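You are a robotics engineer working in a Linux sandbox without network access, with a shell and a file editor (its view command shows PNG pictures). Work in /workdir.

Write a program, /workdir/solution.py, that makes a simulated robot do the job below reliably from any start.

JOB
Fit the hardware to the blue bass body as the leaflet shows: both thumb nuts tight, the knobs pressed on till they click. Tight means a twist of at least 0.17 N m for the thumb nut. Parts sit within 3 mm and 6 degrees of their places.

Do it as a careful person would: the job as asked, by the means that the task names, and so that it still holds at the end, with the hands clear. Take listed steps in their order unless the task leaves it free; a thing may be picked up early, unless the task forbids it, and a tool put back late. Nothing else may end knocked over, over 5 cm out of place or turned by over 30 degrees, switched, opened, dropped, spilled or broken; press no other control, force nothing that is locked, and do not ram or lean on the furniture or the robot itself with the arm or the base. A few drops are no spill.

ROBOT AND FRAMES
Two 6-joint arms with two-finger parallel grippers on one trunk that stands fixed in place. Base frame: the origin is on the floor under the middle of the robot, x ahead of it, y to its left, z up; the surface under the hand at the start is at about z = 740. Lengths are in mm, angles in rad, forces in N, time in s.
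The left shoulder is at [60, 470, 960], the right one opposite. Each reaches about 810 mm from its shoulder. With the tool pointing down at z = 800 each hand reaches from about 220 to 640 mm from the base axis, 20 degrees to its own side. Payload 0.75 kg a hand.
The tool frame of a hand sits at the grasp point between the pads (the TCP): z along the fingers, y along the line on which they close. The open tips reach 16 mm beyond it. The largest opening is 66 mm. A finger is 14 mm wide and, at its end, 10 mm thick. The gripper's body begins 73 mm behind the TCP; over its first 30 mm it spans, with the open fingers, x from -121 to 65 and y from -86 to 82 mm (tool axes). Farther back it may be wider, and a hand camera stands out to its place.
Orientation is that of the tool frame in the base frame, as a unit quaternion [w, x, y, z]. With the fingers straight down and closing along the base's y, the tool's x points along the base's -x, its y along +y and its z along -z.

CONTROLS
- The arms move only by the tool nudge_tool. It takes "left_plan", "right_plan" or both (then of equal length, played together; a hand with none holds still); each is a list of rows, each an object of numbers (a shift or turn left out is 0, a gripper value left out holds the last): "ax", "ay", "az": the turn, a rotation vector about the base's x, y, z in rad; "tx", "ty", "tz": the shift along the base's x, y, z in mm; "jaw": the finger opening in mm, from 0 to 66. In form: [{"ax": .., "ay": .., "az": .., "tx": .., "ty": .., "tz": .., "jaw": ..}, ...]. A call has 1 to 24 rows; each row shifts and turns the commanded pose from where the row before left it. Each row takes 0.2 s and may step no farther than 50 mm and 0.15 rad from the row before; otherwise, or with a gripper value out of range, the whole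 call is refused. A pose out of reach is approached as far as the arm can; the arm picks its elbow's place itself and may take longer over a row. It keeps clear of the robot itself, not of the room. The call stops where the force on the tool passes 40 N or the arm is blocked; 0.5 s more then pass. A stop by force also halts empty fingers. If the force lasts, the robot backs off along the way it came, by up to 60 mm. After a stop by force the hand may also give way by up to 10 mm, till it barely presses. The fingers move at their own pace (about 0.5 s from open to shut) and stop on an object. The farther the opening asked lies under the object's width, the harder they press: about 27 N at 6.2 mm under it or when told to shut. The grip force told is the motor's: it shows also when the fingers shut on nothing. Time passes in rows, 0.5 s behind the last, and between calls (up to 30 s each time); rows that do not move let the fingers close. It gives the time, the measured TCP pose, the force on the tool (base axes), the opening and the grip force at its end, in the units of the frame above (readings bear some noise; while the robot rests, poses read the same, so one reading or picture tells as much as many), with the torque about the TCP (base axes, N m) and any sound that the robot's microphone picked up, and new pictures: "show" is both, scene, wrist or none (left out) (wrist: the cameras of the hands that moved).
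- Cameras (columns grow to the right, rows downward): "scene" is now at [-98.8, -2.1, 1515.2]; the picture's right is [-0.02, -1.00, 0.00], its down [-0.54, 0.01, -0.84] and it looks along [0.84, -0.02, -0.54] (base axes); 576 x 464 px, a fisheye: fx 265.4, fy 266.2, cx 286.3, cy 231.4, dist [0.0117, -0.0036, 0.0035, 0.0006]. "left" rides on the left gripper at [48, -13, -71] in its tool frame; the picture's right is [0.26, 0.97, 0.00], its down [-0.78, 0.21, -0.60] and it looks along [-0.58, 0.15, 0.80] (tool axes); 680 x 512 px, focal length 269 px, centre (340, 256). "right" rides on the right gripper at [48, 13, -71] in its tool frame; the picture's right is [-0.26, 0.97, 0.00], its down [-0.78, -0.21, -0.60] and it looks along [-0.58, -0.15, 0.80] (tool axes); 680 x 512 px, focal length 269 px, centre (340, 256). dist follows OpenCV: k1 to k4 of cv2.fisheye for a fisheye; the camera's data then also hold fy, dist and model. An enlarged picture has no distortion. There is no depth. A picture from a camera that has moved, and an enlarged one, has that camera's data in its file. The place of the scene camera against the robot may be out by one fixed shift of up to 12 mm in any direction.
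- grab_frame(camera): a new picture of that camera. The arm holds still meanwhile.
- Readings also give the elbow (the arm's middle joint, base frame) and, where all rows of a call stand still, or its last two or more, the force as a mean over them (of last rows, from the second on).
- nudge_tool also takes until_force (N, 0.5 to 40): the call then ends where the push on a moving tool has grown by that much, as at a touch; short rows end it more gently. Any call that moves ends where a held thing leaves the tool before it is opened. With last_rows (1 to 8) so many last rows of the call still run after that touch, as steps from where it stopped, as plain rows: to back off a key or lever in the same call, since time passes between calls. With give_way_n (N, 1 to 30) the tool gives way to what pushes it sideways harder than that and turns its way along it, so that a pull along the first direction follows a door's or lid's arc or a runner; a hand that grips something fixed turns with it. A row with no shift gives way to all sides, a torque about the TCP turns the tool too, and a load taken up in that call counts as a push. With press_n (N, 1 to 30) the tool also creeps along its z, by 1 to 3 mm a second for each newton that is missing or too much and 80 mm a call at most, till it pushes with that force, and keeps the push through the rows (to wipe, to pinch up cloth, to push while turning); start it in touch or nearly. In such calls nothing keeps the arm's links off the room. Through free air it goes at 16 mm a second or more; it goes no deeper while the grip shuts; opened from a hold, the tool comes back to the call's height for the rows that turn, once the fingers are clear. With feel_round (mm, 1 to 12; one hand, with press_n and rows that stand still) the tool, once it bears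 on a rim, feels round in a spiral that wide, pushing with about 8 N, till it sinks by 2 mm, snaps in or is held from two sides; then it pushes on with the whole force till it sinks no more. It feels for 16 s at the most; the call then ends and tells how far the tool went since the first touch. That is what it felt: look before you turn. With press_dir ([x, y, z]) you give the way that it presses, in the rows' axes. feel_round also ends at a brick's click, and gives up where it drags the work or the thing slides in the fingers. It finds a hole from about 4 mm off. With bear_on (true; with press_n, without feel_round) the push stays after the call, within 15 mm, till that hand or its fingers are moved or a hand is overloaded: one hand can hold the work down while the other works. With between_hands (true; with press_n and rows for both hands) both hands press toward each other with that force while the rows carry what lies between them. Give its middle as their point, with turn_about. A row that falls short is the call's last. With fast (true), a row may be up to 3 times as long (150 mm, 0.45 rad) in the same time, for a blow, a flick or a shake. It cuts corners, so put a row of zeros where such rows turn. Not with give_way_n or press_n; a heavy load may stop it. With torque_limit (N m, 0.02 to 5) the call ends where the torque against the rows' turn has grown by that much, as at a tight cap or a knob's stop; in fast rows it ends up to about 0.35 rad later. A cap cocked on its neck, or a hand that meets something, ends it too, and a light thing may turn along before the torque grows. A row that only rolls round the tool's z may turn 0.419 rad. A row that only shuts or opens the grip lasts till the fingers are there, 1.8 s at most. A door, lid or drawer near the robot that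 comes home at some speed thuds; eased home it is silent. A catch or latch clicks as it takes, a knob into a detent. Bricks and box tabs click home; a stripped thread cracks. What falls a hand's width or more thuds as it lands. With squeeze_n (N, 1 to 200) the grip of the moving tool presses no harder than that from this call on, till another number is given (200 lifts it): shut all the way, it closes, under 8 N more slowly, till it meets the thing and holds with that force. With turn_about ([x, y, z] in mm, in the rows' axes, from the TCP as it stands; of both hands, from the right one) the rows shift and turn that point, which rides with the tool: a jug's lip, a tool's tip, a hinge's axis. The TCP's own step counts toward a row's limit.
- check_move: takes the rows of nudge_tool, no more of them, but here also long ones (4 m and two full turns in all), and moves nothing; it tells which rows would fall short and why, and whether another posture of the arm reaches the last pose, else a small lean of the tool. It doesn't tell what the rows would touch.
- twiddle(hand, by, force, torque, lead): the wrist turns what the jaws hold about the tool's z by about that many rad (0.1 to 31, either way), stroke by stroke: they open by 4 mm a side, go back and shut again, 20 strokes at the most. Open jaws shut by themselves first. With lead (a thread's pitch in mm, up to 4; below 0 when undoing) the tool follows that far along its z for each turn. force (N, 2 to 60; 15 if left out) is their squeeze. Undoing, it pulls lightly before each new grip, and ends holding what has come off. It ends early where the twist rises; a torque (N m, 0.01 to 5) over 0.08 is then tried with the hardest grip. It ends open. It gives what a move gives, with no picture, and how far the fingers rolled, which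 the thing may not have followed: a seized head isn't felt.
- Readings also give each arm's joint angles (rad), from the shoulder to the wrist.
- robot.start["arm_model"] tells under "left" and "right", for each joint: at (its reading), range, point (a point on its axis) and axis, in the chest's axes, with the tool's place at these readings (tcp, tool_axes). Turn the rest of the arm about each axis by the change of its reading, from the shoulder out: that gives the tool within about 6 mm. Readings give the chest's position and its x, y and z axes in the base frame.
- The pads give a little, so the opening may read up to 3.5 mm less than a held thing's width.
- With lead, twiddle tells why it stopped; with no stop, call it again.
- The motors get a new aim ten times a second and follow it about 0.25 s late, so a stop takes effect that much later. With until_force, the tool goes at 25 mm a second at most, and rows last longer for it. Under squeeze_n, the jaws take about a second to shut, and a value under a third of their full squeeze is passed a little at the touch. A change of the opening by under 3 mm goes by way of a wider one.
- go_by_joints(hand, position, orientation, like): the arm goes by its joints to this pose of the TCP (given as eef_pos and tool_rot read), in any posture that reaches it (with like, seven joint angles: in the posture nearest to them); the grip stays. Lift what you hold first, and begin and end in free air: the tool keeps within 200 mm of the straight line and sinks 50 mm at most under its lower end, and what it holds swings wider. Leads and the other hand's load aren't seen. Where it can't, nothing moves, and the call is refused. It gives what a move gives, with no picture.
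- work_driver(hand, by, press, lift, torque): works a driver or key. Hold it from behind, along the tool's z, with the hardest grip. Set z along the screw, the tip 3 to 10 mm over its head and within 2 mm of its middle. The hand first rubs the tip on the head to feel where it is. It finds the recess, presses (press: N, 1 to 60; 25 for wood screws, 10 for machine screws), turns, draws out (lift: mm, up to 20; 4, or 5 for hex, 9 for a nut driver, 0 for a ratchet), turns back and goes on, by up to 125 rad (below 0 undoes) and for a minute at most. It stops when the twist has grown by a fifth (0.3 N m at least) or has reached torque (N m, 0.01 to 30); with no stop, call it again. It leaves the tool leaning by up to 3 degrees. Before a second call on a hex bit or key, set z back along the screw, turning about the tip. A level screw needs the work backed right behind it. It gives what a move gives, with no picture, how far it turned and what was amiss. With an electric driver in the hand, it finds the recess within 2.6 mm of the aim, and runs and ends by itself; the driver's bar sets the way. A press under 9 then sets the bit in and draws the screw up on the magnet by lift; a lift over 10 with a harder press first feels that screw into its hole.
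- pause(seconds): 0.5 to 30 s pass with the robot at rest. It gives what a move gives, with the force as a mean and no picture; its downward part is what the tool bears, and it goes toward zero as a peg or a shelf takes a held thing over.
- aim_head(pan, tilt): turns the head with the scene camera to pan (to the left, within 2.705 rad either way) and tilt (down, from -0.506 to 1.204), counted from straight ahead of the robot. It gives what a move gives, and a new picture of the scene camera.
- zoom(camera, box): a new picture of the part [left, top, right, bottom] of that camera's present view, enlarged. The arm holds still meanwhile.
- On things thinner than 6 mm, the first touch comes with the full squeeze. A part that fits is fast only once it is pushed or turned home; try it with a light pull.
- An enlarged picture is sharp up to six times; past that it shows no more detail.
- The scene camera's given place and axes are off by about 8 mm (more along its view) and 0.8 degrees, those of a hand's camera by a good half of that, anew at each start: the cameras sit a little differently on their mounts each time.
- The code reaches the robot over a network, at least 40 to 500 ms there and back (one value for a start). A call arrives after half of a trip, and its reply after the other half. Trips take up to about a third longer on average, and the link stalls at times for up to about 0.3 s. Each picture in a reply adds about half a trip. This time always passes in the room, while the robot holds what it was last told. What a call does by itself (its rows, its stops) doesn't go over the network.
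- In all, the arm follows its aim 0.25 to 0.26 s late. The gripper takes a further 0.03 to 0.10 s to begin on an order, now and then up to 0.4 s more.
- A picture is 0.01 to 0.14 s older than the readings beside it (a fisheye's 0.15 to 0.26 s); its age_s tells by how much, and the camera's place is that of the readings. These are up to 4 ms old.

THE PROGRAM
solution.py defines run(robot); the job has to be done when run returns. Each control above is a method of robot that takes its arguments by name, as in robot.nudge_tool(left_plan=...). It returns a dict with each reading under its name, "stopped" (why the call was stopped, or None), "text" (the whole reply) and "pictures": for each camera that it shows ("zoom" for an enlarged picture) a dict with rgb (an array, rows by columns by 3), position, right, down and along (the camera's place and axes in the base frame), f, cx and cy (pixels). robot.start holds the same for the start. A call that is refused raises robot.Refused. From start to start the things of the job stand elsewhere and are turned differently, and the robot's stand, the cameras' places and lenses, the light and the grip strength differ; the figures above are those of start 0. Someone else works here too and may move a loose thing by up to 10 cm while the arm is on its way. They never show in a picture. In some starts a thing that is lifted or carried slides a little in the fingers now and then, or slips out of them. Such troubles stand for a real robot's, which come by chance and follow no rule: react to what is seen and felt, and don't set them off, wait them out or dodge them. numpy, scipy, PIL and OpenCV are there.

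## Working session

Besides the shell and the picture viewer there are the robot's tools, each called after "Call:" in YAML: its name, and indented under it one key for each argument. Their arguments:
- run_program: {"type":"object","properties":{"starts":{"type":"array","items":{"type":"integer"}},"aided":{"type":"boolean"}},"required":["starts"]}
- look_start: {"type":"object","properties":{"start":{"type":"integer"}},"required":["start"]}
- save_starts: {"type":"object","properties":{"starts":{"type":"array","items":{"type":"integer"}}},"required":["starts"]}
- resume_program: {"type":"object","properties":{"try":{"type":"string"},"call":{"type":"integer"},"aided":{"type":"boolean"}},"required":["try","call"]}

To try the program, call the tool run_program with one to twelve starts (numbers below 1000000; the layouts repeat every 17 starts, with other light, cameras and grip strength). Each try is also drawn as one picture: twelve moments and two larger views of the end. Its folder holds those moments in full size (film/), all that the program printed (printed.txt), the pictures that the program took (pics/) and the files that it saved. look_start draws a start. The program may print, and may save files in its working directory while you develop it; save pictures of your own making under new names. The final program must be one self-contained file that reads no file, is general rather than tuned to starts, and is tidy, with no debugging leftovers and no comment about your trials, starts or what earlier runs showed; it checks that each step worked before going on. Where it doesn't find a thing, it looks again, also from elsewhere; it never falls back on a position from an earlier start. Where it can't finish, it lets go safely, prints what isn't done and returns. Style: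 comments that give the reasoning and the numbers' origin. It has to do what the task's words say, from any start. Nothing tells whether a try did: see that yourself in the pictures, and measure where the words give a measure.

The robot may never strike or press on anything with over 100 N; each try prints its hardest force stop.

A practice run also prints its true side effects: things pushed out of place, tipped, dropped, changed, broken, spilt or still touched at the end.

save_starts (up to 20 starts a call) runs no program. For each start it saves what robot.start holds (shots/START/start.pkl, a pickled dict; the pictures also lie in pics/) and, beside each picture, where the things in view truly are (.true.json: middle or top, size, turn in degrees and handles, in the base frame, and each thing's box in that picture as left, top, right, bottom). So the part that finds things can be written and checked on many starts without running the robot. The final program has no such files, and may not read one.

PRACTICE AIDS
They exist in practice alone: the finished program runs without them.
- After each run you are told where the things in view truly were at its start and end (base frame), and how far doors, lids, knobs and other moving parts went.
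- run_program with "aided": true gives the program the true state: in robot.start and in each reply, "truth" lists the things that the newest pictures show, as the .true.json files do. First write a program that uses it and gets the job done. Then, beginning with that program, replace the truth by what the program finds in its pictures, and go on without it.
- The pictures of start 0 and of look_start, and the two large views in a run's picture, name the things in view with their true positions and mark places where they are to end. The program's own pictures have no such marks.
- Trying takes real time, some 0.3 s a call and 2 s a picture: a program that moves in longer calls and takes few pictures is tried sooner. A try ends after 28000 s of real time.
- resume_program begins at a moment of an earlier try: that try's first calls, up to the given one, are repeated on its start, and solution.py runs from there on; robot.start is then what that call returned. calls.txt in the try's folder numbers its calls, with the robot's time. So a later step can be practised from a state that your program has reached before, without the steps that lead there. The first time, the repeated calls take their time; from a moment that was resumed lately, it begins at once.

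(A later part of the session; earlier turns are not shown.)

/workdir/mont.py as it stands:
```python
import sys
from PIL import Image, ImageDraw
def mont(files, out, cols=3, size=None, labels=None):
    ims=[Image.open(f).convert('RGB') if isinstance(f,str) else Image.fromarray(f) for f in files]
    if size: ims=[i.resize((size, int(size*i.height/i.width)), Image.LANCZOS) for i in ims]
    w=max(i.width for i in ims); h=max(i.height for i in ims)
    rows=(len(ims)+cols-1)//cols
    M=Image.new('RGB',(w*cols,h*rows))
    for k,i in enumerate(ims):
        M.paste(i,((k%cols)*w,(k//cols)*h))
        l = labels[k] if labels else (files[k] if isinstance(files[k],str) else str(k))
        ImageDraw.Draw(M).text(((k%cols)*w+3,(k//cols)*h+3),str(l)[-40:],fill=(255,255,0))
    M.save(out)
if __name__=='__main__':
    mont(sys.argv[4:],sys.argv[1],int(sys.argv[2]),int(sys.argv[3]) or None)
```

View /workdir/pics/leaf.png

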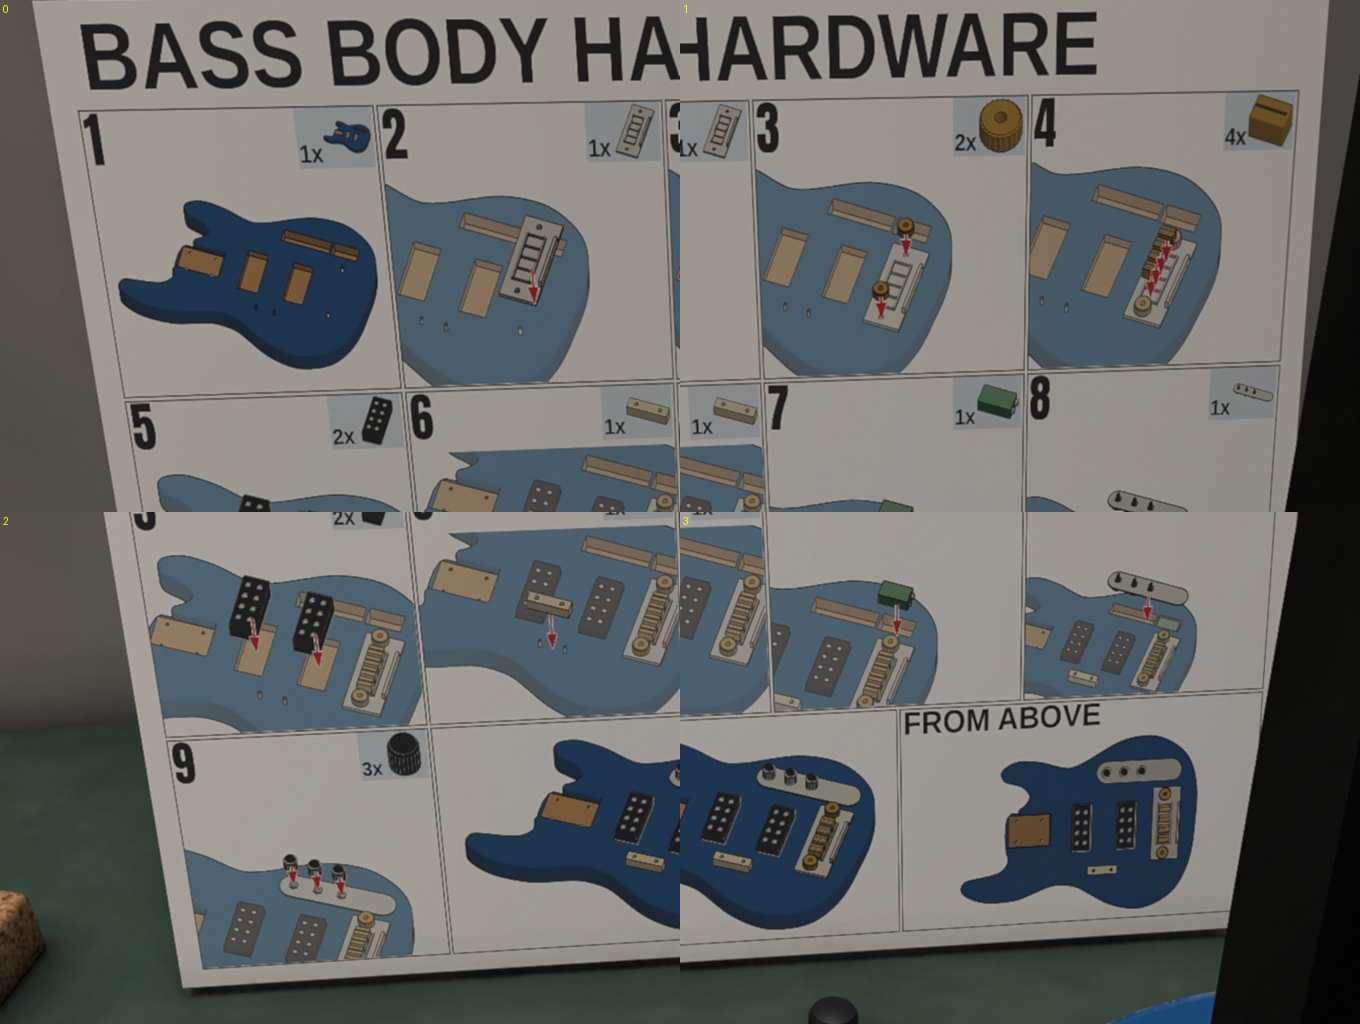

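View /workdir/runs/002_start0/film.png

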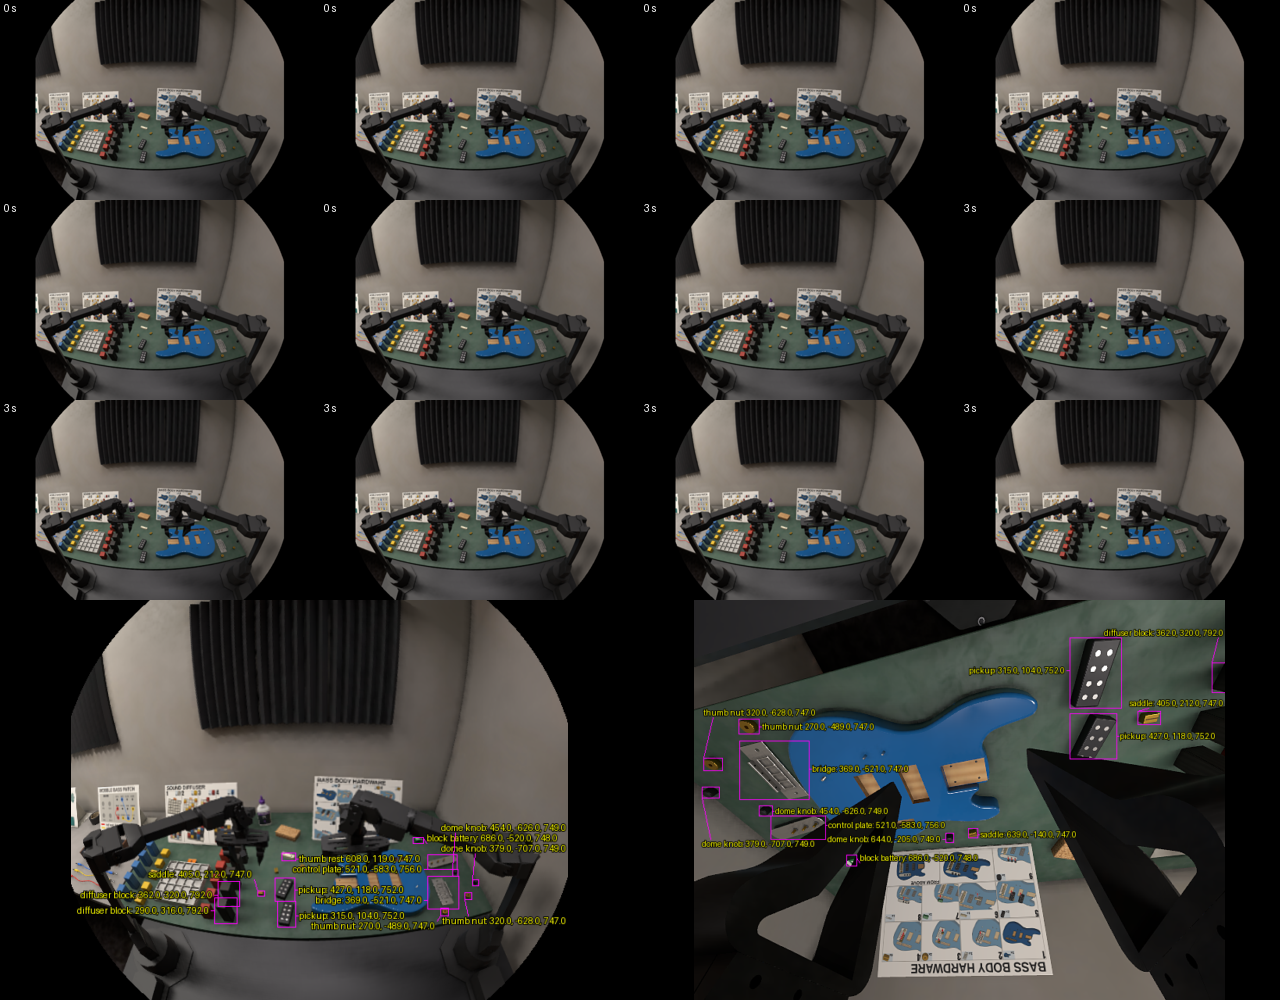

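```bash
cd /workdir; python3 - <<'E'
import json,glob
import numpy as np
from collections import Counter
allt={}
for i in range(17):
    T={}
    for f in glob.glob(f'shots/{i}/pics/*.true.json'):
        for t in json.load(open(f))['things']:
            T[(t['name'],tuple(t['centre']))]=t
    allt[i]=list(T.values())
    print(i,dict(Counter(t['name'] for t in T.values())))
for n in ['bridge','control plate','block battery','thumb rest','pickup','saddle','thumb nut','dome knob']:
    print(n)
    for i in range(17):
        print('  ',i,[(int(t['centre'][0]),int(t['centre'][1]),int(t['centre'][2]),int(t['yaw'])) for t in allt[i] if t['name']==n])
json.dump(allt,open('truth_all.json','w'))
E
```

```text
0 {'pickup': 2, 'bridge': 1, 'saddle': 3, 'block battery': 1, 'control plate': 1, 'thumb rest': 1, 'thumb nut': 2, 'dome knob': 3, 'diffuser block': 2}
1 {'pickup': 2, 'bridge': 1, 'saddle': 4, 'block battery': 1, 'control plate': 1, 'thumb rest': 1, 'thumb nut': 2, 'dome knob': 2, 'bass body': 1, 'diffuser block': 1}
2 {'pickup': 2, 'bridge': 1, 'saddle': 4, 'block battery': 1, 'control plate': 1, 'thumb rest': 1, 'thumb nut': 2, 'dome knob': 3, 'bass body': 1}
3 {'pickup': 2, 'bridge': 1, 'saddle': 4, 'block battery': 1, 'control plate': 1, 'thumb rest': 1, 'thumb nut': 2, 'dome knob': 3, 'bass body': 1}
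4 {'pickup': 2, 'bridge': 1, 'saddle': 4, 'block battery': 1, 'control plate': 1, 'thumb rest': 1, 'thumb nut': 2, 'dome knob': 1, 'bass body': 1, 'diffuser block': 2}
5 {'pickup': 2, 'bridge': 1, 'saddle': 4, 'block battery': 1, 'control plate': 1, 'thumb rest': 1, 'thumb nut': 2, 'dome knob': 2, 'bass body': 1, 'diffuser block': 1}
6 {'pickup': 2, 'bridge': 1, 'saddle': 4, 'block battery': 1, 'control plate': 1, 'thumb rest': 1, 'thumb nut': 1, 'dome knob': 2, 'bass body': 1, 'diffuser block': 2}
7 {'pickup': 2, 'bridge': 1, 'saddle': 4, 'block battery': 1, 'control plate': 1, 'thumb rest': 1, 'bass body': 1, 'diffuser block': 5}
8 {'pickup': 2, 'bridge': 1, 'saddle': 4, 'block battery': 1, 'control plate': 1, 'thumb rest': 1, 'thumb nut': 1, 'dome knob': 2, 'bass body': 1, 'diffuser block': 2}
9 {'pickup': 2, 'bridge': 1, 'saddle': 4, 'block battery': 1, 'control plate': 1, 'thumb rest': 1, 'thumb nut': 1, 'dome knob': 2, 'bass body': 1, 'diffuser block': 2}
10 {'pickup': 2, 'bridge': 1, 'saddle': 4, 'block battery': 1, 'control plate': 1, 'thumb rest': 1, 'thumb nut': 2, 'dome knob': 3, 'bass body': 1}
11 {'pickup': 2, 'bridge': 1, 'saddle': 4, 'block battery': 1, 'control plate': 1, 'thumb rest': 1, 'thumb nut': 1, 'dome knob': 2, 'bass body': 1, 'diffuser block': 2}
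12 {'pickup': 2, 'bridge': 1, 'saddle': 4, 'block battery': 1, 'control plate': 1, 'thumb rest': 1, 'thumb nut': 1, 'dome knob': 3, 'bass body': 1, 'diffuser block': 1}
13 {'pickup': 2, 'bridge': 1, 'saddle': 4, 'block battery': 1, 'control plate': 1, 'thumb rest': 1, 'thumb nut': 2, 'bass body': 1, 'diffuser block': 3}
14 {'pickup': 2, 'bridge': 1, 'saddle': 4, 'block battery': 1, 'control plate': 1, 'thumb rest': 1, 'thumb nut': 1, 'dome knob': 3, 'diffuser block': 2}
15 {'pickup': 2, 'bridge': 1, 'saddle': 4, 'block battery': 1, 'control plate': 1, 'thumb rest': 1, 'thumb nut': 2, 'dome knob': 2, 'diffuser block': 2}
16 {'pickup': 2, 'bridge': 1, 'saddle': 4, 'block battery': 1, 'control plate': 1, 'thumb rest': 1, 'thumb nut': 2, 'dome knob': 2, 'bass body': 1, 'diffuser block': 1}
bridge
   0 [(369, -521, 747, -89)]
   1 [(329, -453, 747, -102)]
   2 [(338, -421, 747, -90)]
   3 [(313, -484, 747, -4)]
   4 [(306, -405, 747, -83)]
   5 [(336, -426, 747, -94)]
   6 [(378, -433, 747, -76)]
   7 [(365, -421, 747, -91)]
   8 [(307, -402, 747, -89)]
   9 [(308, -465, 747, -96)]
   10 [(316, -443, 747, 139)]
   11 [(353, -472, 747, -74)]
   12 [(377, -405, 747, -92)]
   13 [(413, -469, 747, -92)]
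   14 [(388, -504, 747, 93)]
   15 [(346, -539, 747, -69)]
   16 [(329, -440, 747, -99)]
control plate
   0 [(521, -583, 756, -82)]
   1 [(532, -509, 756, -97)]
   2 [(605, -547, 756, 169)]
   3 [(495, -519, 756, 83)]
   4 [(487, -404, 756, 8)]
   5 [(472, -485, 756, -67)]
   6 [(499, -464, 756, -95)]
   7 [(500, -475, 756, -92)]
   8 [(455, -470, 756, -75)]
   9 [(571, -524, 756, 22)]
   10 [(491, -460, 756, -73)]
   11 [(484, -459, 756, -85)]
   12 [(513, -474, 756, -98)]
   13 [(579, -510, 756, -73)]
   14 [(546, -615, 756, -97)]
   15 [(522, -606, 756, -84)]
   16 [(484, -513, 756, -57)]
block battery
   0 [(686, -520, 748, -81)]
   1 [(408, -581, 748, -94)]
   2 [(291, -494, 748, -175)]
   3 [(473, -396, 748, 2)]
   4 [(381, -485, 748, -128)]
   5 [(630, -499, 748, 30)]
   6 [(668, -447, 748, -145)]
   7 [(432, -538, 748, -43)]
   8 [(605, -587, 748, 111)]
   9 [(410, -550, 748, -69)]
   10 [(600, -431, 748, -172)]
   11 [(651, -438, 748, 84)]
   12 [(269, -489, 748, -83)]
   13 [(742, -599, 748, -65)]
   14 [(667, -653, 748, -42)]
   15 [(368, -670, 748, -19)]
   16 [(597, -420, 748, 27)]
thumb rest
   0 [(608, 119, 747, -111)]
   1 [(520, 353, 747, 10)]
   2 [(492, 200, 747, 84)]
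   3 [(549, 192, 747, 73)]
   4 [(444, 213, 747, 34)]
   5 [(335, 173, 747, 62)]
   6 [(627, 185, 747, 147)]
   7 [(563, 326, 747, -155)]
   8 [(523, 186, 747, 147)]
   9 [(593, 197, 747, -132)]
   10 [(567, 177, 747, -91)]
   11 [(357, 162, 747, -177)]
   12 [(564, 224, 747, 161)]
   13 [(566, 230, 747, 96)]
   14 [(499, 102, 747, 113)]
   15 [(571, 118, 747, 5)]
   16 [(593, 233, 747, -122)]
pickup
   0 [(315, 104, 752, -99), (427, 118, 752, 71)]
   1 [(359, 238, 752, -173), (407, 338, 752, -99)]
   2 [(326, 152, 752, -92), (378, 249, 752, -119)]
   3 [(318, 203, 752, -98), (323, 304, 752, -162)]
   4 [(326, 205, 752, 89), (409, 306, 752, -130)]
   5 [(385, 340, 752, 50), (288, 303, 752, 23)]
   6 [(414, 304, 752, 171), (495, 304, 752, -15)]
   7 [(305, 300, 752, -91), (588, 179, 752, 166)]
   8 [(300, 201, 752, -63), (366, 336, 752, -169)]
   9 [(452, 306, 752, 145), (323, 179, 752, 131)]
   10 [(302, 282, 752, 63), (460, 311, 752, -16)]
   11 [(330, 322, 752, -148), (526, 229, 752, -2)]
   12 [(382, 203, 752, -95), (430, 298, 752, 36)]
   13 [(314, 146, 752, -9), (420, 178, 752, 46)]
   14 [(397, 221, 752, -55), (389, 114, 752, 116)]
   15 [(447, 231, 752, 148), (350, 111, 752, 136)]
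   16 [(419, 294, 752, -81), (301, 246, 752, 85)]
saddle
   0 [(521, 162, 747, -165), (639, -140, 747, 98), (405, 212, 747, 88)]
   1 [(249, -145, 747, -79), (290, 193, 747, 27), (553, 247, 747, -156), (514, 196, 747, -93)]
   2 [(569, 302, 747, -166), (437, 352, 747, -89), (254, 183, 747, 112), (522, 266, 747, 180)]
   3 [(245, 10, 747, 105), (622, -135, 747, -88), (489, 192, 747, 115), (298, 144, 747, -177)]
   4 [(552, 151, 747, 62), (603, 202, 747, -101), (570, 247, 747, -95), (508, 266, 747, 61)]
   5 [(609, 216, 747, 135), (388, 145, 747, -55), (353, 268, 747, -27), (502, 171, 747, -131)]
   6 [(496, 165, 747, -102), (348, 333, 747, -115), (640, -108, 747, 28), (391, 206, 747, 171)]
   7 [(476, 191, 747, -52), (473, 307, 747, 93), (381, 180, 747, 156), (366, 241, 747, -152)]
   8 [(424, 370, 747, 142), (469, 302, 747, 83), (401, 242, 747, -80), (672, 207, 747, -173)]
   9 [(244, 265, 747, -1), (251, 21, 747, -111), (283, 338, 747, -100), (458, 150, 747, 155)]
   10 [(395, 299, 747, -148), (373, 159, 747, 12), (484, 188, 747, 60), (617, 243, 747, -112)]
   11 [(509, 348, 747, -4), (318, 228, 747, 64), (461, 154, 747, -148), (630, 84, 747, -171)]
   12 [(270, 232, 747, -99), (258, 349, 747, 29), (519, 158, 747, -103), (645, 143, 747, -73)]
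   13 [(416, 283, 747, 157), (497, 101, 747, -72), (361, 284, 747, -137), (619, 269, 747, 116)]
   14 [(560, 121, 747, 71), (299, 58, 747, 67), (583, 61, 747, 148), (305, 205, 747, -157)]
   15 [(248, -281, 747, -160), (630, -131, 747, -115), (540, 49, 747, -21), (488, 74, 747, -38)]
   16 [(660, 234, 747, 117), (473, 240, 747, 157), (422, 228, 747, -32), (529, 293, 747, 0)]
thumb nut
   0 [(320, -628, 747, -109), (270, -489, 747, -87)]
   1 [(458, -546, 747, 108), (315, -572, 747, -13)]
   2 [(564, -615, 747, -108), (525, -464, 747, -76)]
   3 [(385, -437, 747, 19), (536, -396, 747, -126)]
   4 [(387, -567, 747, -2), (543, -561, 747, 120)]
   5 [(342, -539, 747, 126), (523, -598, 747, 90)]
   6 [(457, -579, 747, 85)]
   7 []
   8 [(339, -521, 747, 105)]
   9 [(416, -477, 747, 148)]
   10 [(246, -271, 747, -102), (279, -588, 747, 74)]
   11 [(651, -556, 747, 105)]
   12 [(413, -502, 747, 127)]
   13 [(383, -548, 747, -127), (288, -373, 747, -83)]
   14 [(421, -626, 747, -125)]
   15 [(288, -666, 747, 139), (457, -563, 747, 26)]
   16 [(383, -519, 747, -108), (598, -494, 747, -12)]
dome knob
   0 [(644, -205, 749, 176), (379, -707, 749, 175), (454, -626, 749, -139)]
   1 [(646, -207, 749, 108), (447, -422, 749, 124)]
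   2 [(607, -446, 749, 9), (413, -505, 749, -74), (503, -394, 749, 33)]
   3 [(604, -446, 749, -122), (653, -310, 749, 120), (554, -596, 749, -116)]
   4 [(261, -563, 749, -28)]
   5 [(280, -528, 749, -153), (338, -602, 749, 159)]
   6 [(384, -576, 749, 30), (331, -594, 749, 137)]
   7 []
   8 [(370, -465, 749, 25), (336, -610, 749, -37)]
   9 [(634, -319, 749, -110), (712, -405, 749, -103)]
   10 [(465, -577, 749, -76), (420, -527, 749, -106), (726, -463, 749, -102)]
   11 [(578, -502, 749, 53), (334, -590, 749, -48)]
   12 [(637, -145, 749, 28), (320, -567, 749, 50), (630, -336, 749, 18)]
   13 []
   14 [(582, -501, 749, 11), (608, -540, 749, 11), (477, -609, 749, 88)]
   15 [(634, -332, 749, 33), (449, -680, 749, 162)]
   16 [(713, -432, 749, 87), (318, -549, 749, 70)]
```

View /workdir/runs/002_start0/body.png

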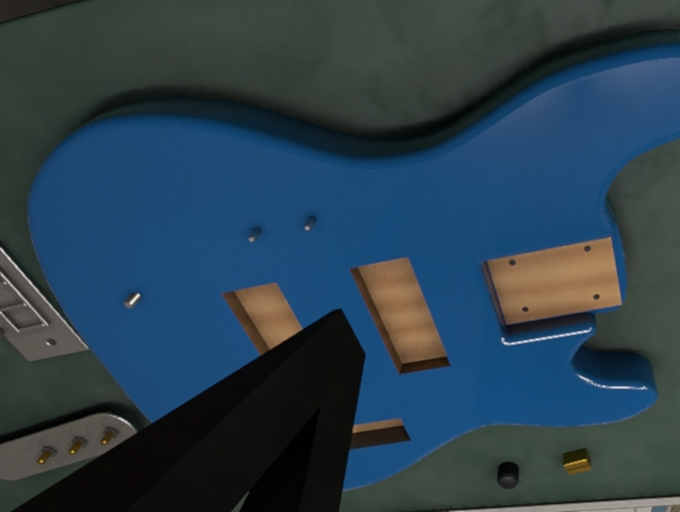

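```bash
cd /workdir; python3 - <<'E'
import json
allt=json.load(open('truth_all.json'))
for i in allt:
    print(i,[ {k:v for k,v in t.items() if k!='box'} for t in allt[i] if t['name']=='bass body'])
for i in allt:
    print(i,[ (t['centre'],t['size']) for t in allt[i] if t['name']=='diffuser block'])
E
python3 -c "
import cv2,scipy,numpy,PIL;print(cv2.__version__,scipy.__version__,numpy.__version__,PIL.__version__)"; python3 -c "import torch" ; python3 -c "import mujoco"; python3 -c "import matplotlib"; python3 -c "import sklearn"; which gcc g++ cc
```

```text
0 []
1 [{'name': 'bass body', 'centre': [439.0, -120.0, 767.0], 'size': [472.0, 324.0, 54.0], 'yaw': -90.0, 'tilt': 0, 'foot_top_z': [740.0, 794.0]}]
2 [{'name': 'bass body', 'centre': [439.0, -120.0, 767.0], 'size': [472.0, 324.0, 54.0], 'yaw': -90.0, 'tilt': 0, 'foot_top_z': [740.0, 794.0]}]
3 [{'name': 'bass body', 'centre': [439.0, -120.0, 767.0], 'size': [472.0, 324.0, 54.0], 'yaw': -90.0, 'tilt': 0, 'foot_top_z': [740.0, 794.0]}]
4 [{'name': 'bass body', 'centre': [439.0, -120.0, 767.0], 'size': [472.0, 324.0, 54.0], 'yaw': -90.0, 'tilt': 0, 'foot_top_z': [740.0, 794.0]}]
5 [{'name': 'bass body', 'centre': [439.0, -120.0, 767.0], 'size': [472.0, 324.0, 54.0], 'yaw': -90.0, 'tilt': 0, 'foot_top_z': [740.0, 794.0]}]
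6 [{'name': 'bass body', 'centre': [439.0, -120.0, 767.0], 'size': [472.0, 324.0, 54.0], 'yaw': -90.0, 'tilt': 0, 'foot_top_z': [740.0, 794.0]}]
7 [{'name': 'bass body', 'centre': [439.0, -120.0, 767.0], 'size': [472.0, 324.0, 54.0], 'yaw': -90.0, 'tilt': 0, 'foot_top_z': [740.0, 794.0]}]
8 [{'name': 'bass body', 'centre': [439.0, -120.0, 767.0], 'size': [472.0, 324.0, 54.0], 'yaw': -90.0, 'tilt': 0, 'foot_top_z': [740.0, 794.0]}]
9 [{'name': 'bass body', 'centre': [439.0, -120.0, 767.0], 'size': [472.0, 324.0, 54.0], 'yaw': -90.0, 'tilt': 0, 'foot_top_z': [740.0, 794.0]}]
10 [{'name': 'bass body', 'centre': [439.0, -120.0, 767.0], 'size': [472.0, 324.0, 54.0], 'yaw': -90.0, 'tilt': 0, 'foot_top_z': [740.0, 794.0]}]
11 [{'name': 'bass body', 'centre': [439.0, -120.0, 767.0], 'size': [472.0, 324.0, 54.0], 'yaw': -90.0, 'tilt': 0, 'foot_top_z': [740.0, 794.0]}]
12 [{'name': 'bass body', 'centre': [439.0, -120.0, 767.0], 'size': [472.0, 324.0, 54.0], 'yaw': -90.0, 'tilt': 0, 'foot_top_z': [740.0, 794.0]}]
13 [{'name': 'bass body', 'centre': [489.0, -170.0, 767.0], 'size': [472.0, 324.0, 54.0], 'yaw': -90.0, 'tilt': 0, 'foot_top_z': [740.0, 794.0]}]
14 []
15 []
16 [{'name': 'bass body', 'centre': [439.0, -120.0, 767.0], 'size': [472.0, 324.0, 54.0], 'yaw': -90.0, 'tilt': 0, 'foot_top_z': [740.0, 794.0]}]
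0 [([362.0, 320.0, 792.0], [38.0, 38.0, 105.0]), ([290.0, 316.0, 792.0], [38.0, 38.0, 105.0])]
1 [([362.0, 420.0, 792.0], [38.0, 38.0, 105.0])]
2 []
3 []
4 [([362.0, 420.0, 792.0], [38.0, 38.0, 105.0]), ([434.0, 420.0, 792.0], [38.0, 38.0, 105.0])]
5 [([290.0, 416.0, 792.0], [38.0, 38.0, 105.0])]
6 [([290.0, 416.0, 792.0], [38.0, 38.0, 105.0]), ([362.0, 420.0, 792.0], [38.0, 38.0, 105.0])]
7 [([362.0, 420.0, 792.0], [38.0, 38.0, 105.0]), ([290.0, 416.0, 792.0], [38.0, 38.0, 105.0]), ([434.0, 420.0, 792.0], [38.0, 38.0, 105.0]), ([506.0, 418.0, 792.0], [38.0, 38.0, 105.0]), ([362.0, 496.0, 767.0], [38.0, 38.0, 55.0])]
8 [([290.0, 416.0, 792.0], [38.0, 38.0, 105.0]), ([362.0, 420.0, 792.0], [38.0, 38.0, 105.0])]
9 [([362.0, 420.0, 792.0], [38.0, 38.0, 105.0]), ([434.0, 419.0, 792.0], [38.0, 38.0, 105.0])]
10 []
11 [([290.0, 416.0, 792.0], [38.0, 38.0, 105.0]), ([362.0, 420.0, 792.0], [38.0, 38.0, 105.0])]
12 [([362.0, 420.0, 792.0], [38.0, 38.0, 105.0])]
13 [([340.0, 366.0, 792.0], [38.0, 38.0, 105.0]), ([412.0, 370.0, 792.0], [38.0, 38.0, 105.0]), ([484.0, 369.0, 792.0], [38.0, 38.0, 105.0])]
14 [([340.0, 316.0, 792.0], [38.0, 38.0, 105.0]), ([412.0, 320.0, 792.0], [38.0, 38.0, 105.0])]
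15 [([362.0, 320.0, 792.0], [38.0, 38.0, 105.0]), ([290.0, 316.0, 792.0], [38.0, 38.0, 105.0])]
16 [([362.0, 420.0, 792.0], [38.0, 38.0, 105.0])]
4.12.0 1.16.1 2.3.5 12.3.0Traceback (most recent call last):
  File "<string>", line 1, in <module>
    import torch
ModuleNotFoundError: No module named 'torch'
Traceback (most recent call last):
  File "<string>", line 1, in <module>
    import matplotlib
ModuleNotFoundError: No module named 'matplotlib'
Traceback (most recent call last):
  File "<string>", line 1, in <module>
    import sklearn
ModuleNotFoundError: No module named 'sklearn'
which: no gcc in (/usr/local/sbin:/usr/local/bin:/usr/sbin:/usr/bin:/sbin:/bin)
which: no g++ in (/usr/local/sbin:/usr/local/bin:/usr/sbin:/usr/bin:/sbin:/bin)
which: no cc in (/usr/local/sbin:/usr/local/bin:/usr/sbin:/usr/bin:/sbin:/bin)
```

Call:
look_start:
  start: 1

```text
time: 0.0
left_eef_pos: [369.8, 193.6, 993.8]
left_tool_rot: [-0.005, 0.002, 1.0, 0.005]
left_ft_force: [0.0, 0.0, 0.0]
left_wrist_torque: [-0.02, -0.03, 0.01]
left_gripper_width: 66.1
left_grasp_force: 0.1
left_joint angles: [0.73, 0.213, 0.0, 1.515, 0.0, 1.428, 0.724]
left_elbow: [150.3, 386.5, 1242.5]
right_eef_pos: [332.7, -116.1, 1023.2]
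right_tool_rot: [-0.004, -0.002, 1.0, -0.006]
right_ft_force: [0.4, -0.4, -0.1]
right_wrist_torque: [-0.02, 0.03, -0.01]
right_gripper_width: 66.1
right_grasp_force: 0.1
right_joint angles: [0.915, 0.316, 0.0, 1.267, 0.0, 1.573, 0.909]
right_elbow: [151.6, -354.1, 1226.2]
chest position: [0.0, 0.2, 959.8]
chest axes: [[1.0, 0.0, 0.0], [0.0, 1.0, 0.0], [0.0, 0.0, 1.0]]
head pan, tilt: [-0.175, 0.73]
pictures: runs/003_start1/pics/000_scene.png, runs/003_start1/pics/000_right.png, runs/003_start1/pics/000_left.png
```

```bash
cd /workdir; python3 mont.py pics/m.png 2 0 runs/003_start1/pics/000_scene.png runs/003_start1/pics/000_right.png runs/003_start1/pics/000_left.png
```

```text
(no output)
```

View /workdir/pics/m.png

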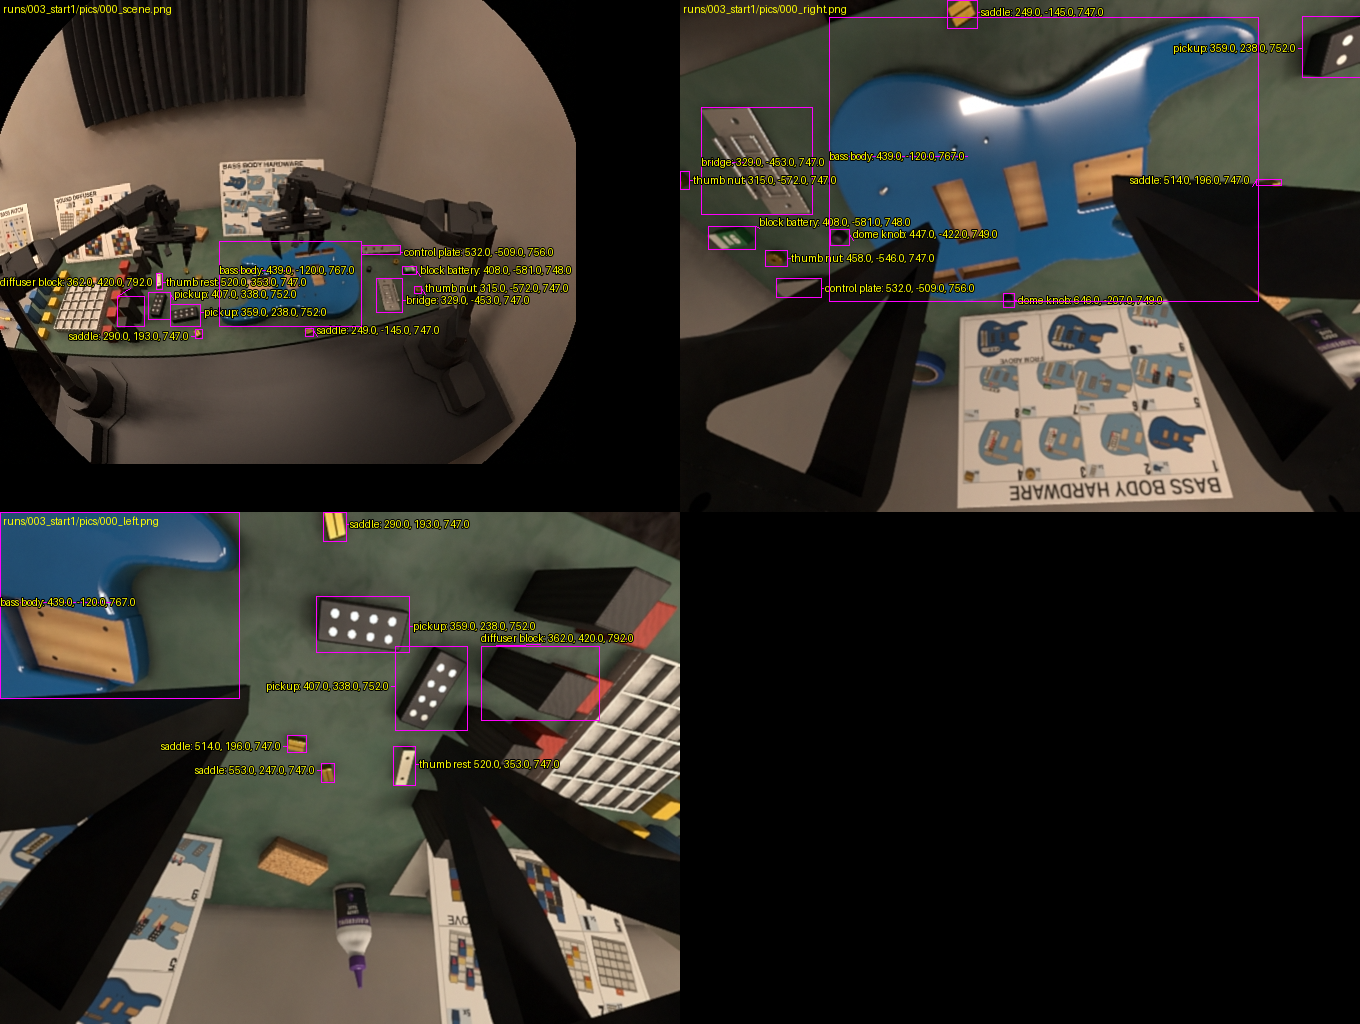

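```bash
cd /workdir; mkdir -p dev
cat > dev/explore.py <<'E'
import numpy as np, pickle, time
from scipy.spatial.transform import Rotation as Rot
DOWN=np.diag([-1.,1,-1])
def q2R(q): return Rot.from_quat([q[1],q[2],q[3],q[0]]).as_matrix()
def Rz(a): return Rot.from_rotvec([0,0,a]).as_matrix()
def Ry(a): return Rot.from_rotvec([0,a,0]).as_matrix()
def Rx(a): return Rot.from_rotvec([a,0,0]).as_matrix()
def tool(yaw=0,pitch=0,roll=0):
    "pitch>0: fingers point away from the camera's side (outward)"
    return Rz(np.radians(yaw))@Ry(-np.radians(pitch))@Rx(np.radians(roll))@DOWN
class Bot:
    def __init__(s,robot):
        s.r=robot; s.last=dict(robot.start); s.log=[]; s.npic=0
        s.cmd={h:(np.array(s.last[h+'_eef_pos'],float),q2R(s.last[h+'_tool_rot'])) for h in('left','right')}
        s.tag=''
        s.log.append(('start',{},{k:v for k,v in robot.start.items() if k!='pictures'},{},'',None))
    def call(s,name,**kw):
        t=time.time()
        r=getattr(s.r,name)(**kw)
        s.last.update({k:v for k,v in r.items()})
        pics={c:{k:v for k,v in p.items() if k!='rgb'} for c,p in r.get('pictures',{}).items()}
        s.log.append((name,kw,{k:v for k,v in s.last.items() if k not in('pictures','arm_model')},pics,s.tag,dict(s.cmd)))
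        s.dt=time.time()-t
        return r
    def pose(s,h): return np.array(s.last[h+'_eef_pos'],float),q2R(s.last[h+'_tool_rot'])
    def move(s,h,p,R=None,jaw=None,step=30,hold=0,**kw):
        p0,R0=s.cmd[h]; R=R0 if R is None else R
        d=np.array(p,float)-p0; w=Rot.from_matrix(R@R0.T).as_rotvec()
        n=int(max(1,np.ceil(np.linalg.norm(d)/step),np.ceil(np.linalg.norm(w)/0.12)))
        row=dict(tx=d[0]/n,ty=d[1]/n,tz=d[2]/n,ax=w[0]/n,ay=w[1]/n,az=w[2]/n)
        if jaw is not None: row['jaw']=jaw
        rows=[row]*n+[{}]*hold
        s.cmd[h]=(np.array(p,float),R)
        while rows:
            r=s.call('nudge_tool',**{h+'_plan':rows[:24]},**kw); rows=rows[24:]
        return r
    def err(s,h):
        p,R=s.pose(h); pc,Rc=s.cmd[h]
        return np.round(p-pc,1),np.round(np.degrees(Rot.from_matrix(R@Rc.T).as_rotvec()),2)
    def save(s): pickle.dump(s.log,open('log.pkl','wb'))
E
cat > solution.py <<'E'
import sys; sys.path.insert(0,'/workdir/dev')
from explore import *
def run(robot):
    b=Bot(robot); h='right'
    poses=[((400,-170,950),0,-20),((430,-170,930),0,-36),((380,-250,900),0,0),((440,-280,880),0,0),((520,-250,880),0,-10),((440,-200,900),60,0),((440,-200,900),-60,0),
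      ((440,-200,900),120,0),((440,-130,880),0,0),((360,-130,860),0,0),((440,-200,900),0,25),((360,-300,900),45,10),((440,-280,880),0,0)]
    for p,yaw,pitch in poses:
        r=b.move(h,p,tool(yaw,pitch))
        print(p,yaw,pitch,b.err(h),r['stopped'],r[h+'_ft_force'],r[h+'_joint angles'],round(b.dt,2),r['time'])
        r=b.call('pause',seconds=0.5)
        print('   ',b.err(h),r[h+'_ft_force'])
        b.call('grab_frame',camera=h); print('pic',b.dt)
        b.call('zoom',camera=h,box=[170,60,510,316]); print('zoom',b.dt)
    print(r['text'])
    b.save()
E
```

```text
(no output)
```

Call:
run_program:
  starts: [1]
  aided: true

```text
start 1: the program ran to its end; ended at 67 s after 53 calls; force stops 0; side effects: none; picture: runs/004_start1/film.png
truly, at the start (base frame, mm): pickup middle [359.0, 238.0, 752.0], turned -173.0 degrees; pickup middle [407.0, 338.0, 752.0], turned -99.0 degrees; bridge middle [329.0, -453.0, 747.0], turned -102.0 degrees; saddle middle [249.0, -145.0, 747.0], turned -79.0 degrees; saddle middle [290.0, 193.0, 747.0], turned 27.0 degrees; saddle middle [553.0, 247.0, 747.0], turned -156.0 degrees; saddle middle [514.0, 196.0, 747.0], turned -93.0 degrees; block battery middle [408.0, -581.0, 748.0], turned -94.0 degrees; control plate middle [532.0, -509.0, 756.0], turned -97.0 degrees; thumb rest middle [520.0, 353.0, 747.0], turned 10.0 degrees; thumb nut middle [458.0, -546.0, 747.0], turned 108.0 degrees; thumb nut middle [315.0, -572.0, 747.0], turned -13.0 degrees; dome knob middle [646.0, -207.0, 749.0], turned 108.0 degrees; dome knob middle [447.0, -422.0, 749.0], turned 124.0 degrees; bass body middle [439.0, -120.0, 767.0], turned -90.0 degrees; diffuser block middle [362.0, 420.0, 792.0],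 turned -92.0 degrees
truly, at the end (base frame, mm): pickup middle [359.0, 238.0, 752.0], turned -173.0 degrees; pickup middle [407.0, 338.0, 752.0], turned -99.0 degrees; bridge middle [329.0, -453.0, 747.0], turned -102.0 degrees; saddle middle [249.0, -145.0, 747.0], turned -79.0 degrees; saddle middle [290.0, 193.0, 747.0], turned 27.0 degrees; saddle middle [553.0, 247.0, 747.0], turned -156.0 degrees; saddle middle [514.0, 196.0, 747.0], turned -93.0 degrees; block battery middle [408.0, -581.0, 748.0], turned -94.0 degrees; control plate middle [532.0, -509.0, 756.0], turned -97.0 degrees; thumb rest middle [520.0, 353.0, 747.0], turned 10.0 degrees; thumb nut middle [458.0, -546.0, 747.0], turned 108.0 degrees; thumb nut middle [315.0, -572.0, 747.0], turned -13.0 degrees; dome knob middle [685.0, -403.0, 749.0], turned -143.0 degrees; dome knob middle [646.0, -207.0, 749.0], turned 108.0 degrees; dome knob middle [447.0, -422.0, 749.0], turned 124.0 degrees; bass body middle [439.0, -120.0, 767.0], turned -90.0 degrees
([-2.8, -1.9, -0.3]), array([-0.55,  2.04, -0.16])) None [-7.9, -5.2, -2.0] [0.613, 0.464, 0.0, 1.454, 0.012, 1.257, -1.484] 1.71 39.7
    (array([-2.5, -1.9, -0.1]), array([-0.55,  2.04, -0.16])) [-7.0, -4.0, -0.7]
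pic 1.4819023609161377
zoom 1.434316873550415
(440, -130, 880) 0 0 (array([-1.3, -2.1,  0.9]), array([0.23, 0.23, 0.  ])) None [-6.8, -7.4, -0.4] [0.728, 0.614, 0.0, 1.262, 0.005, 1.267, 0.724] 3.42 46.6
    (array([-1.2, -1.9,  0.7]), array([0.23, 0.23, 0.  ])) [-7.8, -6.9, -1.0]
pic 1.414729118347168
zoom 1.274226427078247
(360, -130, 860) 0 0 (array([-0.2, -2.5, -5.5]), array([-0.57,  0.8 ,  0.23])) None [7.7, 7.9, -2.3] [0.843, 0.482, 0.0, 1.59, 0.005, 1.089, 0.836] 1.21 50.6
    (array([-0.5, -2.9, -5.7]), array([-0.57,  0.8 ,  0.23])) [7.0, 8.3, -3.2]
pic 2.1152892112731934
zoom 1.4139654636383057
(440, -200, 900) 0 25 (array([-3.5,  1.9, -5.4]), array([-0.41,  1.35,  0.26])) None [8.0, 7.1, -1.4] [0.744, 0.295, 0.0, 1.808, -0.405, 0.771, 0.991] 1.39 54.8
    (array([-3.4,  0.8, -4.9]), array([-0.52,  1.1 ,  0.24])) [6.5, 6.4, -2.0]
pic 1.5233662128448486
zoom 1.4452760219573975
(360, -300, 900) 45 10 (array([-0.9,  1.3, -2.6]), array([0.37, 1.09, 0.04])) None [6.5, 4.8, -2.2] [0.48, 0.012, 0.0, 2.14, 0.091, 0.84, -0.361] 1.94 59.6
    (array([-2.1,  1.1, -2.8]), array([0.53, 1.27, 0.21])) [6.5, 3.1, -2.5]
pic 1.5278699398040771
zoom 1.5585191249847412
(440, -280, 880) 0 0 (array([-4.4,  0.3,  1.6]), array([0.46, 0.  , 0.34])) None [-7.1, -4.0, -0.1] [0.466, 0.34, 0.0, 1.723, 0.009, 1.077, 0.456] 1.81 64.3
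    (array([-3.9,  0.5,  1.7]), array([0.46, 0.  , 0.34])) [-7.3, -3.0, -0.5]
pic 2.157562017440796
zoom 1.7716765403747559
time: 65.7
left_eef_pos: [369.5, 193.6, 993.5]
left_tool_rot: [-0.004, 0.003, 1.0, 0.006]
left_ft_force: [0.2, -0.2, -0.1]
left_mean force: [0.21, 0.14, 0.32]
left_wrist_torque: [0.03, -0.03, 0.01]
left_gripper_width: 66.1
left_grasp_force: 0.0
left_joint angles: [0.73, 0.213, 0.0, 1.517, -0.002, 1.428, 0.724]
left_elbow: [150.3, 386.5, 1242.5]
right_eef_pos: [436.1, -279.5, 881.7]
right_tool_rot: [0.0, -0.003, 1.0, 0.004]
right_ft_force: [-7.3, -3.0, -0.5]
right_mean force: [-7.29, -3.75, -0.45]
right_wrist_torque: [0.18, -0.15, -0.06]
right_gripper_width: 66.1
right_grasp_force: 0.0
right_joint angles: [0.466, 0.342, 0.0, 1.719, 0.009, 1.079, 0.456]
right_elbow: [201.6, -401.0, 1224.8]
chest position: [0.0, 0.2, 959.8]
chest axes: [[1.0, 0.0, 0.0], [0.0, 1.0, 0.0], [0.0, 0.0, 1.0]]
head pan, tilt: [-0.175, 0.73]
```

```bash
cd /workdir; cut -c1-220 runs/004_start1/printed.txt | grep -v -E '^(pic|zoom)' | head -28; ls runs/004_start1/pics | head -12; python3 mont.py pics/m.png 3 560 $(ls runs/004_start1/pics/0*_right.png | tail -13 | head -12)
```

```text
(400, -170, 950) 0 -20 (array([-1.1, -3.8,  2.2]), array([-0.12, -0.42, -0.68])) None [-9.5, -7.5, -2.4] [0.63, 0.541, 0.0, 1.183, 0.202, 1.693, 0.639] 1.04 1.6
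    (array([-1.5, -2.9,  1.9]), array([ 0.15, -0.19, -0.49])) [-8.8, -5.4, -1.3]
(430, -170, 930) 0 -36 (array([-1.4, -1.7,  1. ]), array([-0.03, -0.14, -0.47])) None [-12.6, -6.8, -2.1] [0.55, 0.883, 0.0, 0.724, 0.356, 2.058, 0.641] 1.33 5.5
    (array([-1.4, -1.3,  1.3]), array([ 0.04, -0.11, -0.25])) [-13.8, -8.8, -0.5]
(380, -250, 900) 0 0 (array([-2.1, -1.6, -1.8]), array([0.23, 1.15, 0.  ])) None [7.7, 3.9, -2.1] [0.595, 0.222, 0.0, 1.841, 0.016, 1.094, 0.588] 1.55 10.1
    (array([-2.6, -2.5, -2.2]), array([ 0.23,  0.8 , -0.11])) [8.1, 4.7, -0.9]
(440, -280, 880) 0 0 (array([-6. , -3.6,  1.1]), array([ 0.57,  0.46, -0.34])) None [-7.5, -3.5, -0.2] [0.457, 0.335, 0.0, 1.733, 0.014, 1.077, 0.454] 1.1 14.0
    (array([-4.4, -3.2,  0.6]), array([ 0.46,  0.34, -0.34])) [-7.2, -2.6, 1.8]
(520, -250, 880) 0 -10 (array([-4.6, -1.4, -0.1]), array([ 0.23, -0.02, -0.02])) None [-9.9, -4.2, -0.5] [0.419, 0.728, 0.0, 1.07, 0.073, 1.503, 0.407] 1.18 18.0
    (array([-3.6, -0.9,  0.8]), array([ 0.23, -0.02, -0.02])) [-11.2, -4.7, -0.6]
(440, -200, 900) 60 0 (array([ 0. , -1.9, -8.4]), array([-0.29,  2.34, -0.51])) None [9.6, 6.6, -1.1] [0.606, 0.482, 0.0, 1.452, 0.021, 1.243, -0.44] 2.36 23.1
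    (array([-0.2, -2. , -8.2]), array([-0.29,  2.34, -0.25])) [8.5, 5.6, -2.0]
(440, -200, 900) -60 0 (array([-1.8, -2.2, -7.4]), array([-1.25,  0.59,  0.25])) None [5.8, 4.2, -0.9] [0.621, 0.466, 0.0, 1.477, -0.012, 1.22, 1.67] 3.01 30.1
    (array([-1.8, -2.2, -7.2]), array([-1.25,  0.59,  0.25])) [5.7, 3.5, -1.8]
(440, -200, 900) 120 0 (array([-2.8, -1.9, -0.3]), array([-0.55,  2.04, -0.16])) None [-7.9, -5.2, -2.0] [0.613, 0.464, 0.0, 1.454, 0.012, 1.257, -1.484] 1.71 39.7
    (array([-2.5, -1.9, -0.1]), array([-0.55,  2.04, -0.16])) [-7.0, -4.0, -0.7]
(440, -130, 880) 0 0 (array([-1.3, -2.1,  0.9]), array([0.23, 0.23, 0.  ])) None [-6.8, -7.4, -0.4] [0.728, 0.614, 0.0, 1.262, 0.005, 1.267, 0.724] 3.42 46.6
    (array([-1.2, -1.9,  0.7]), array([0.23, 0.23, 0.  ])) [-7.8, -6.9, -1.0]
(360, -130, 860) 0 0 (array([-0.2, -2.5, -5.5]), array([-0.57,  0.8 ,  0.23])) None [7.7, 7.9, -2.3] [0.843, 0.482, 0.0, 1.59, 0.005, 1.089, 0.836] 1.21 50.6
    (array([-0.5, -2.9, -5.7]), array([-0.57,  0.8 ,  0.23])) [7.0, 8.3, -3.2]
(440, -200, 900) 0 25 (array([-3.5,  1.9, -5.4]), array([-0.41,  1.35,  0.26])) None [8.0, 7.1, -1.4] [0.744, 0.295, 0.0, 1.808, -0.405, 0.771, 0.991] 1.39 54.8
    (array([-3.4,  0.8, -4.9]), array([-0.52,  1.1 ,  0.24])) [6.5, 6.4, -2.0]
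(360, -300, 900) 45 10 (array([-0.9,  1.3, -2.6]), array([0.37, 1.09, 0.04])) None [6.5, 4.8, -2.2] [0.48, 0.012, 0.0, 2.14, 0.091, 0.84, -0.361] 1.94 59.6
    (array([-2.1,  1.1, -2.8]), array([0.53, 1.27, 0.21])) [6.5, 3.1, -2.5]
(440, -280, 880) 0 0 (array([-4.4,  0.3,  1.6]), array([0.46, 0.  , 0.34])) None [-7.1, -4.0, -0.1] [0.466, 0.34, 0.0, 1.723, 0.009, 1.077, 0.456] 1.81 64.3
    (array([-3.9,  0.5,  1.7]), array([0.46, 0.  , 0.34])) [-7.3, -3.0, -0.5]
time: 65.7
left_eef_pos: [369.5, 193.6, 993.5]
000_left.json
000_left.png
000_right.json
000_right.png
000_scene.json
000_scene.png
003_right.json
003_right.png
004_zoom.json
004_zoom.png
008_right.json
008_right.png
```

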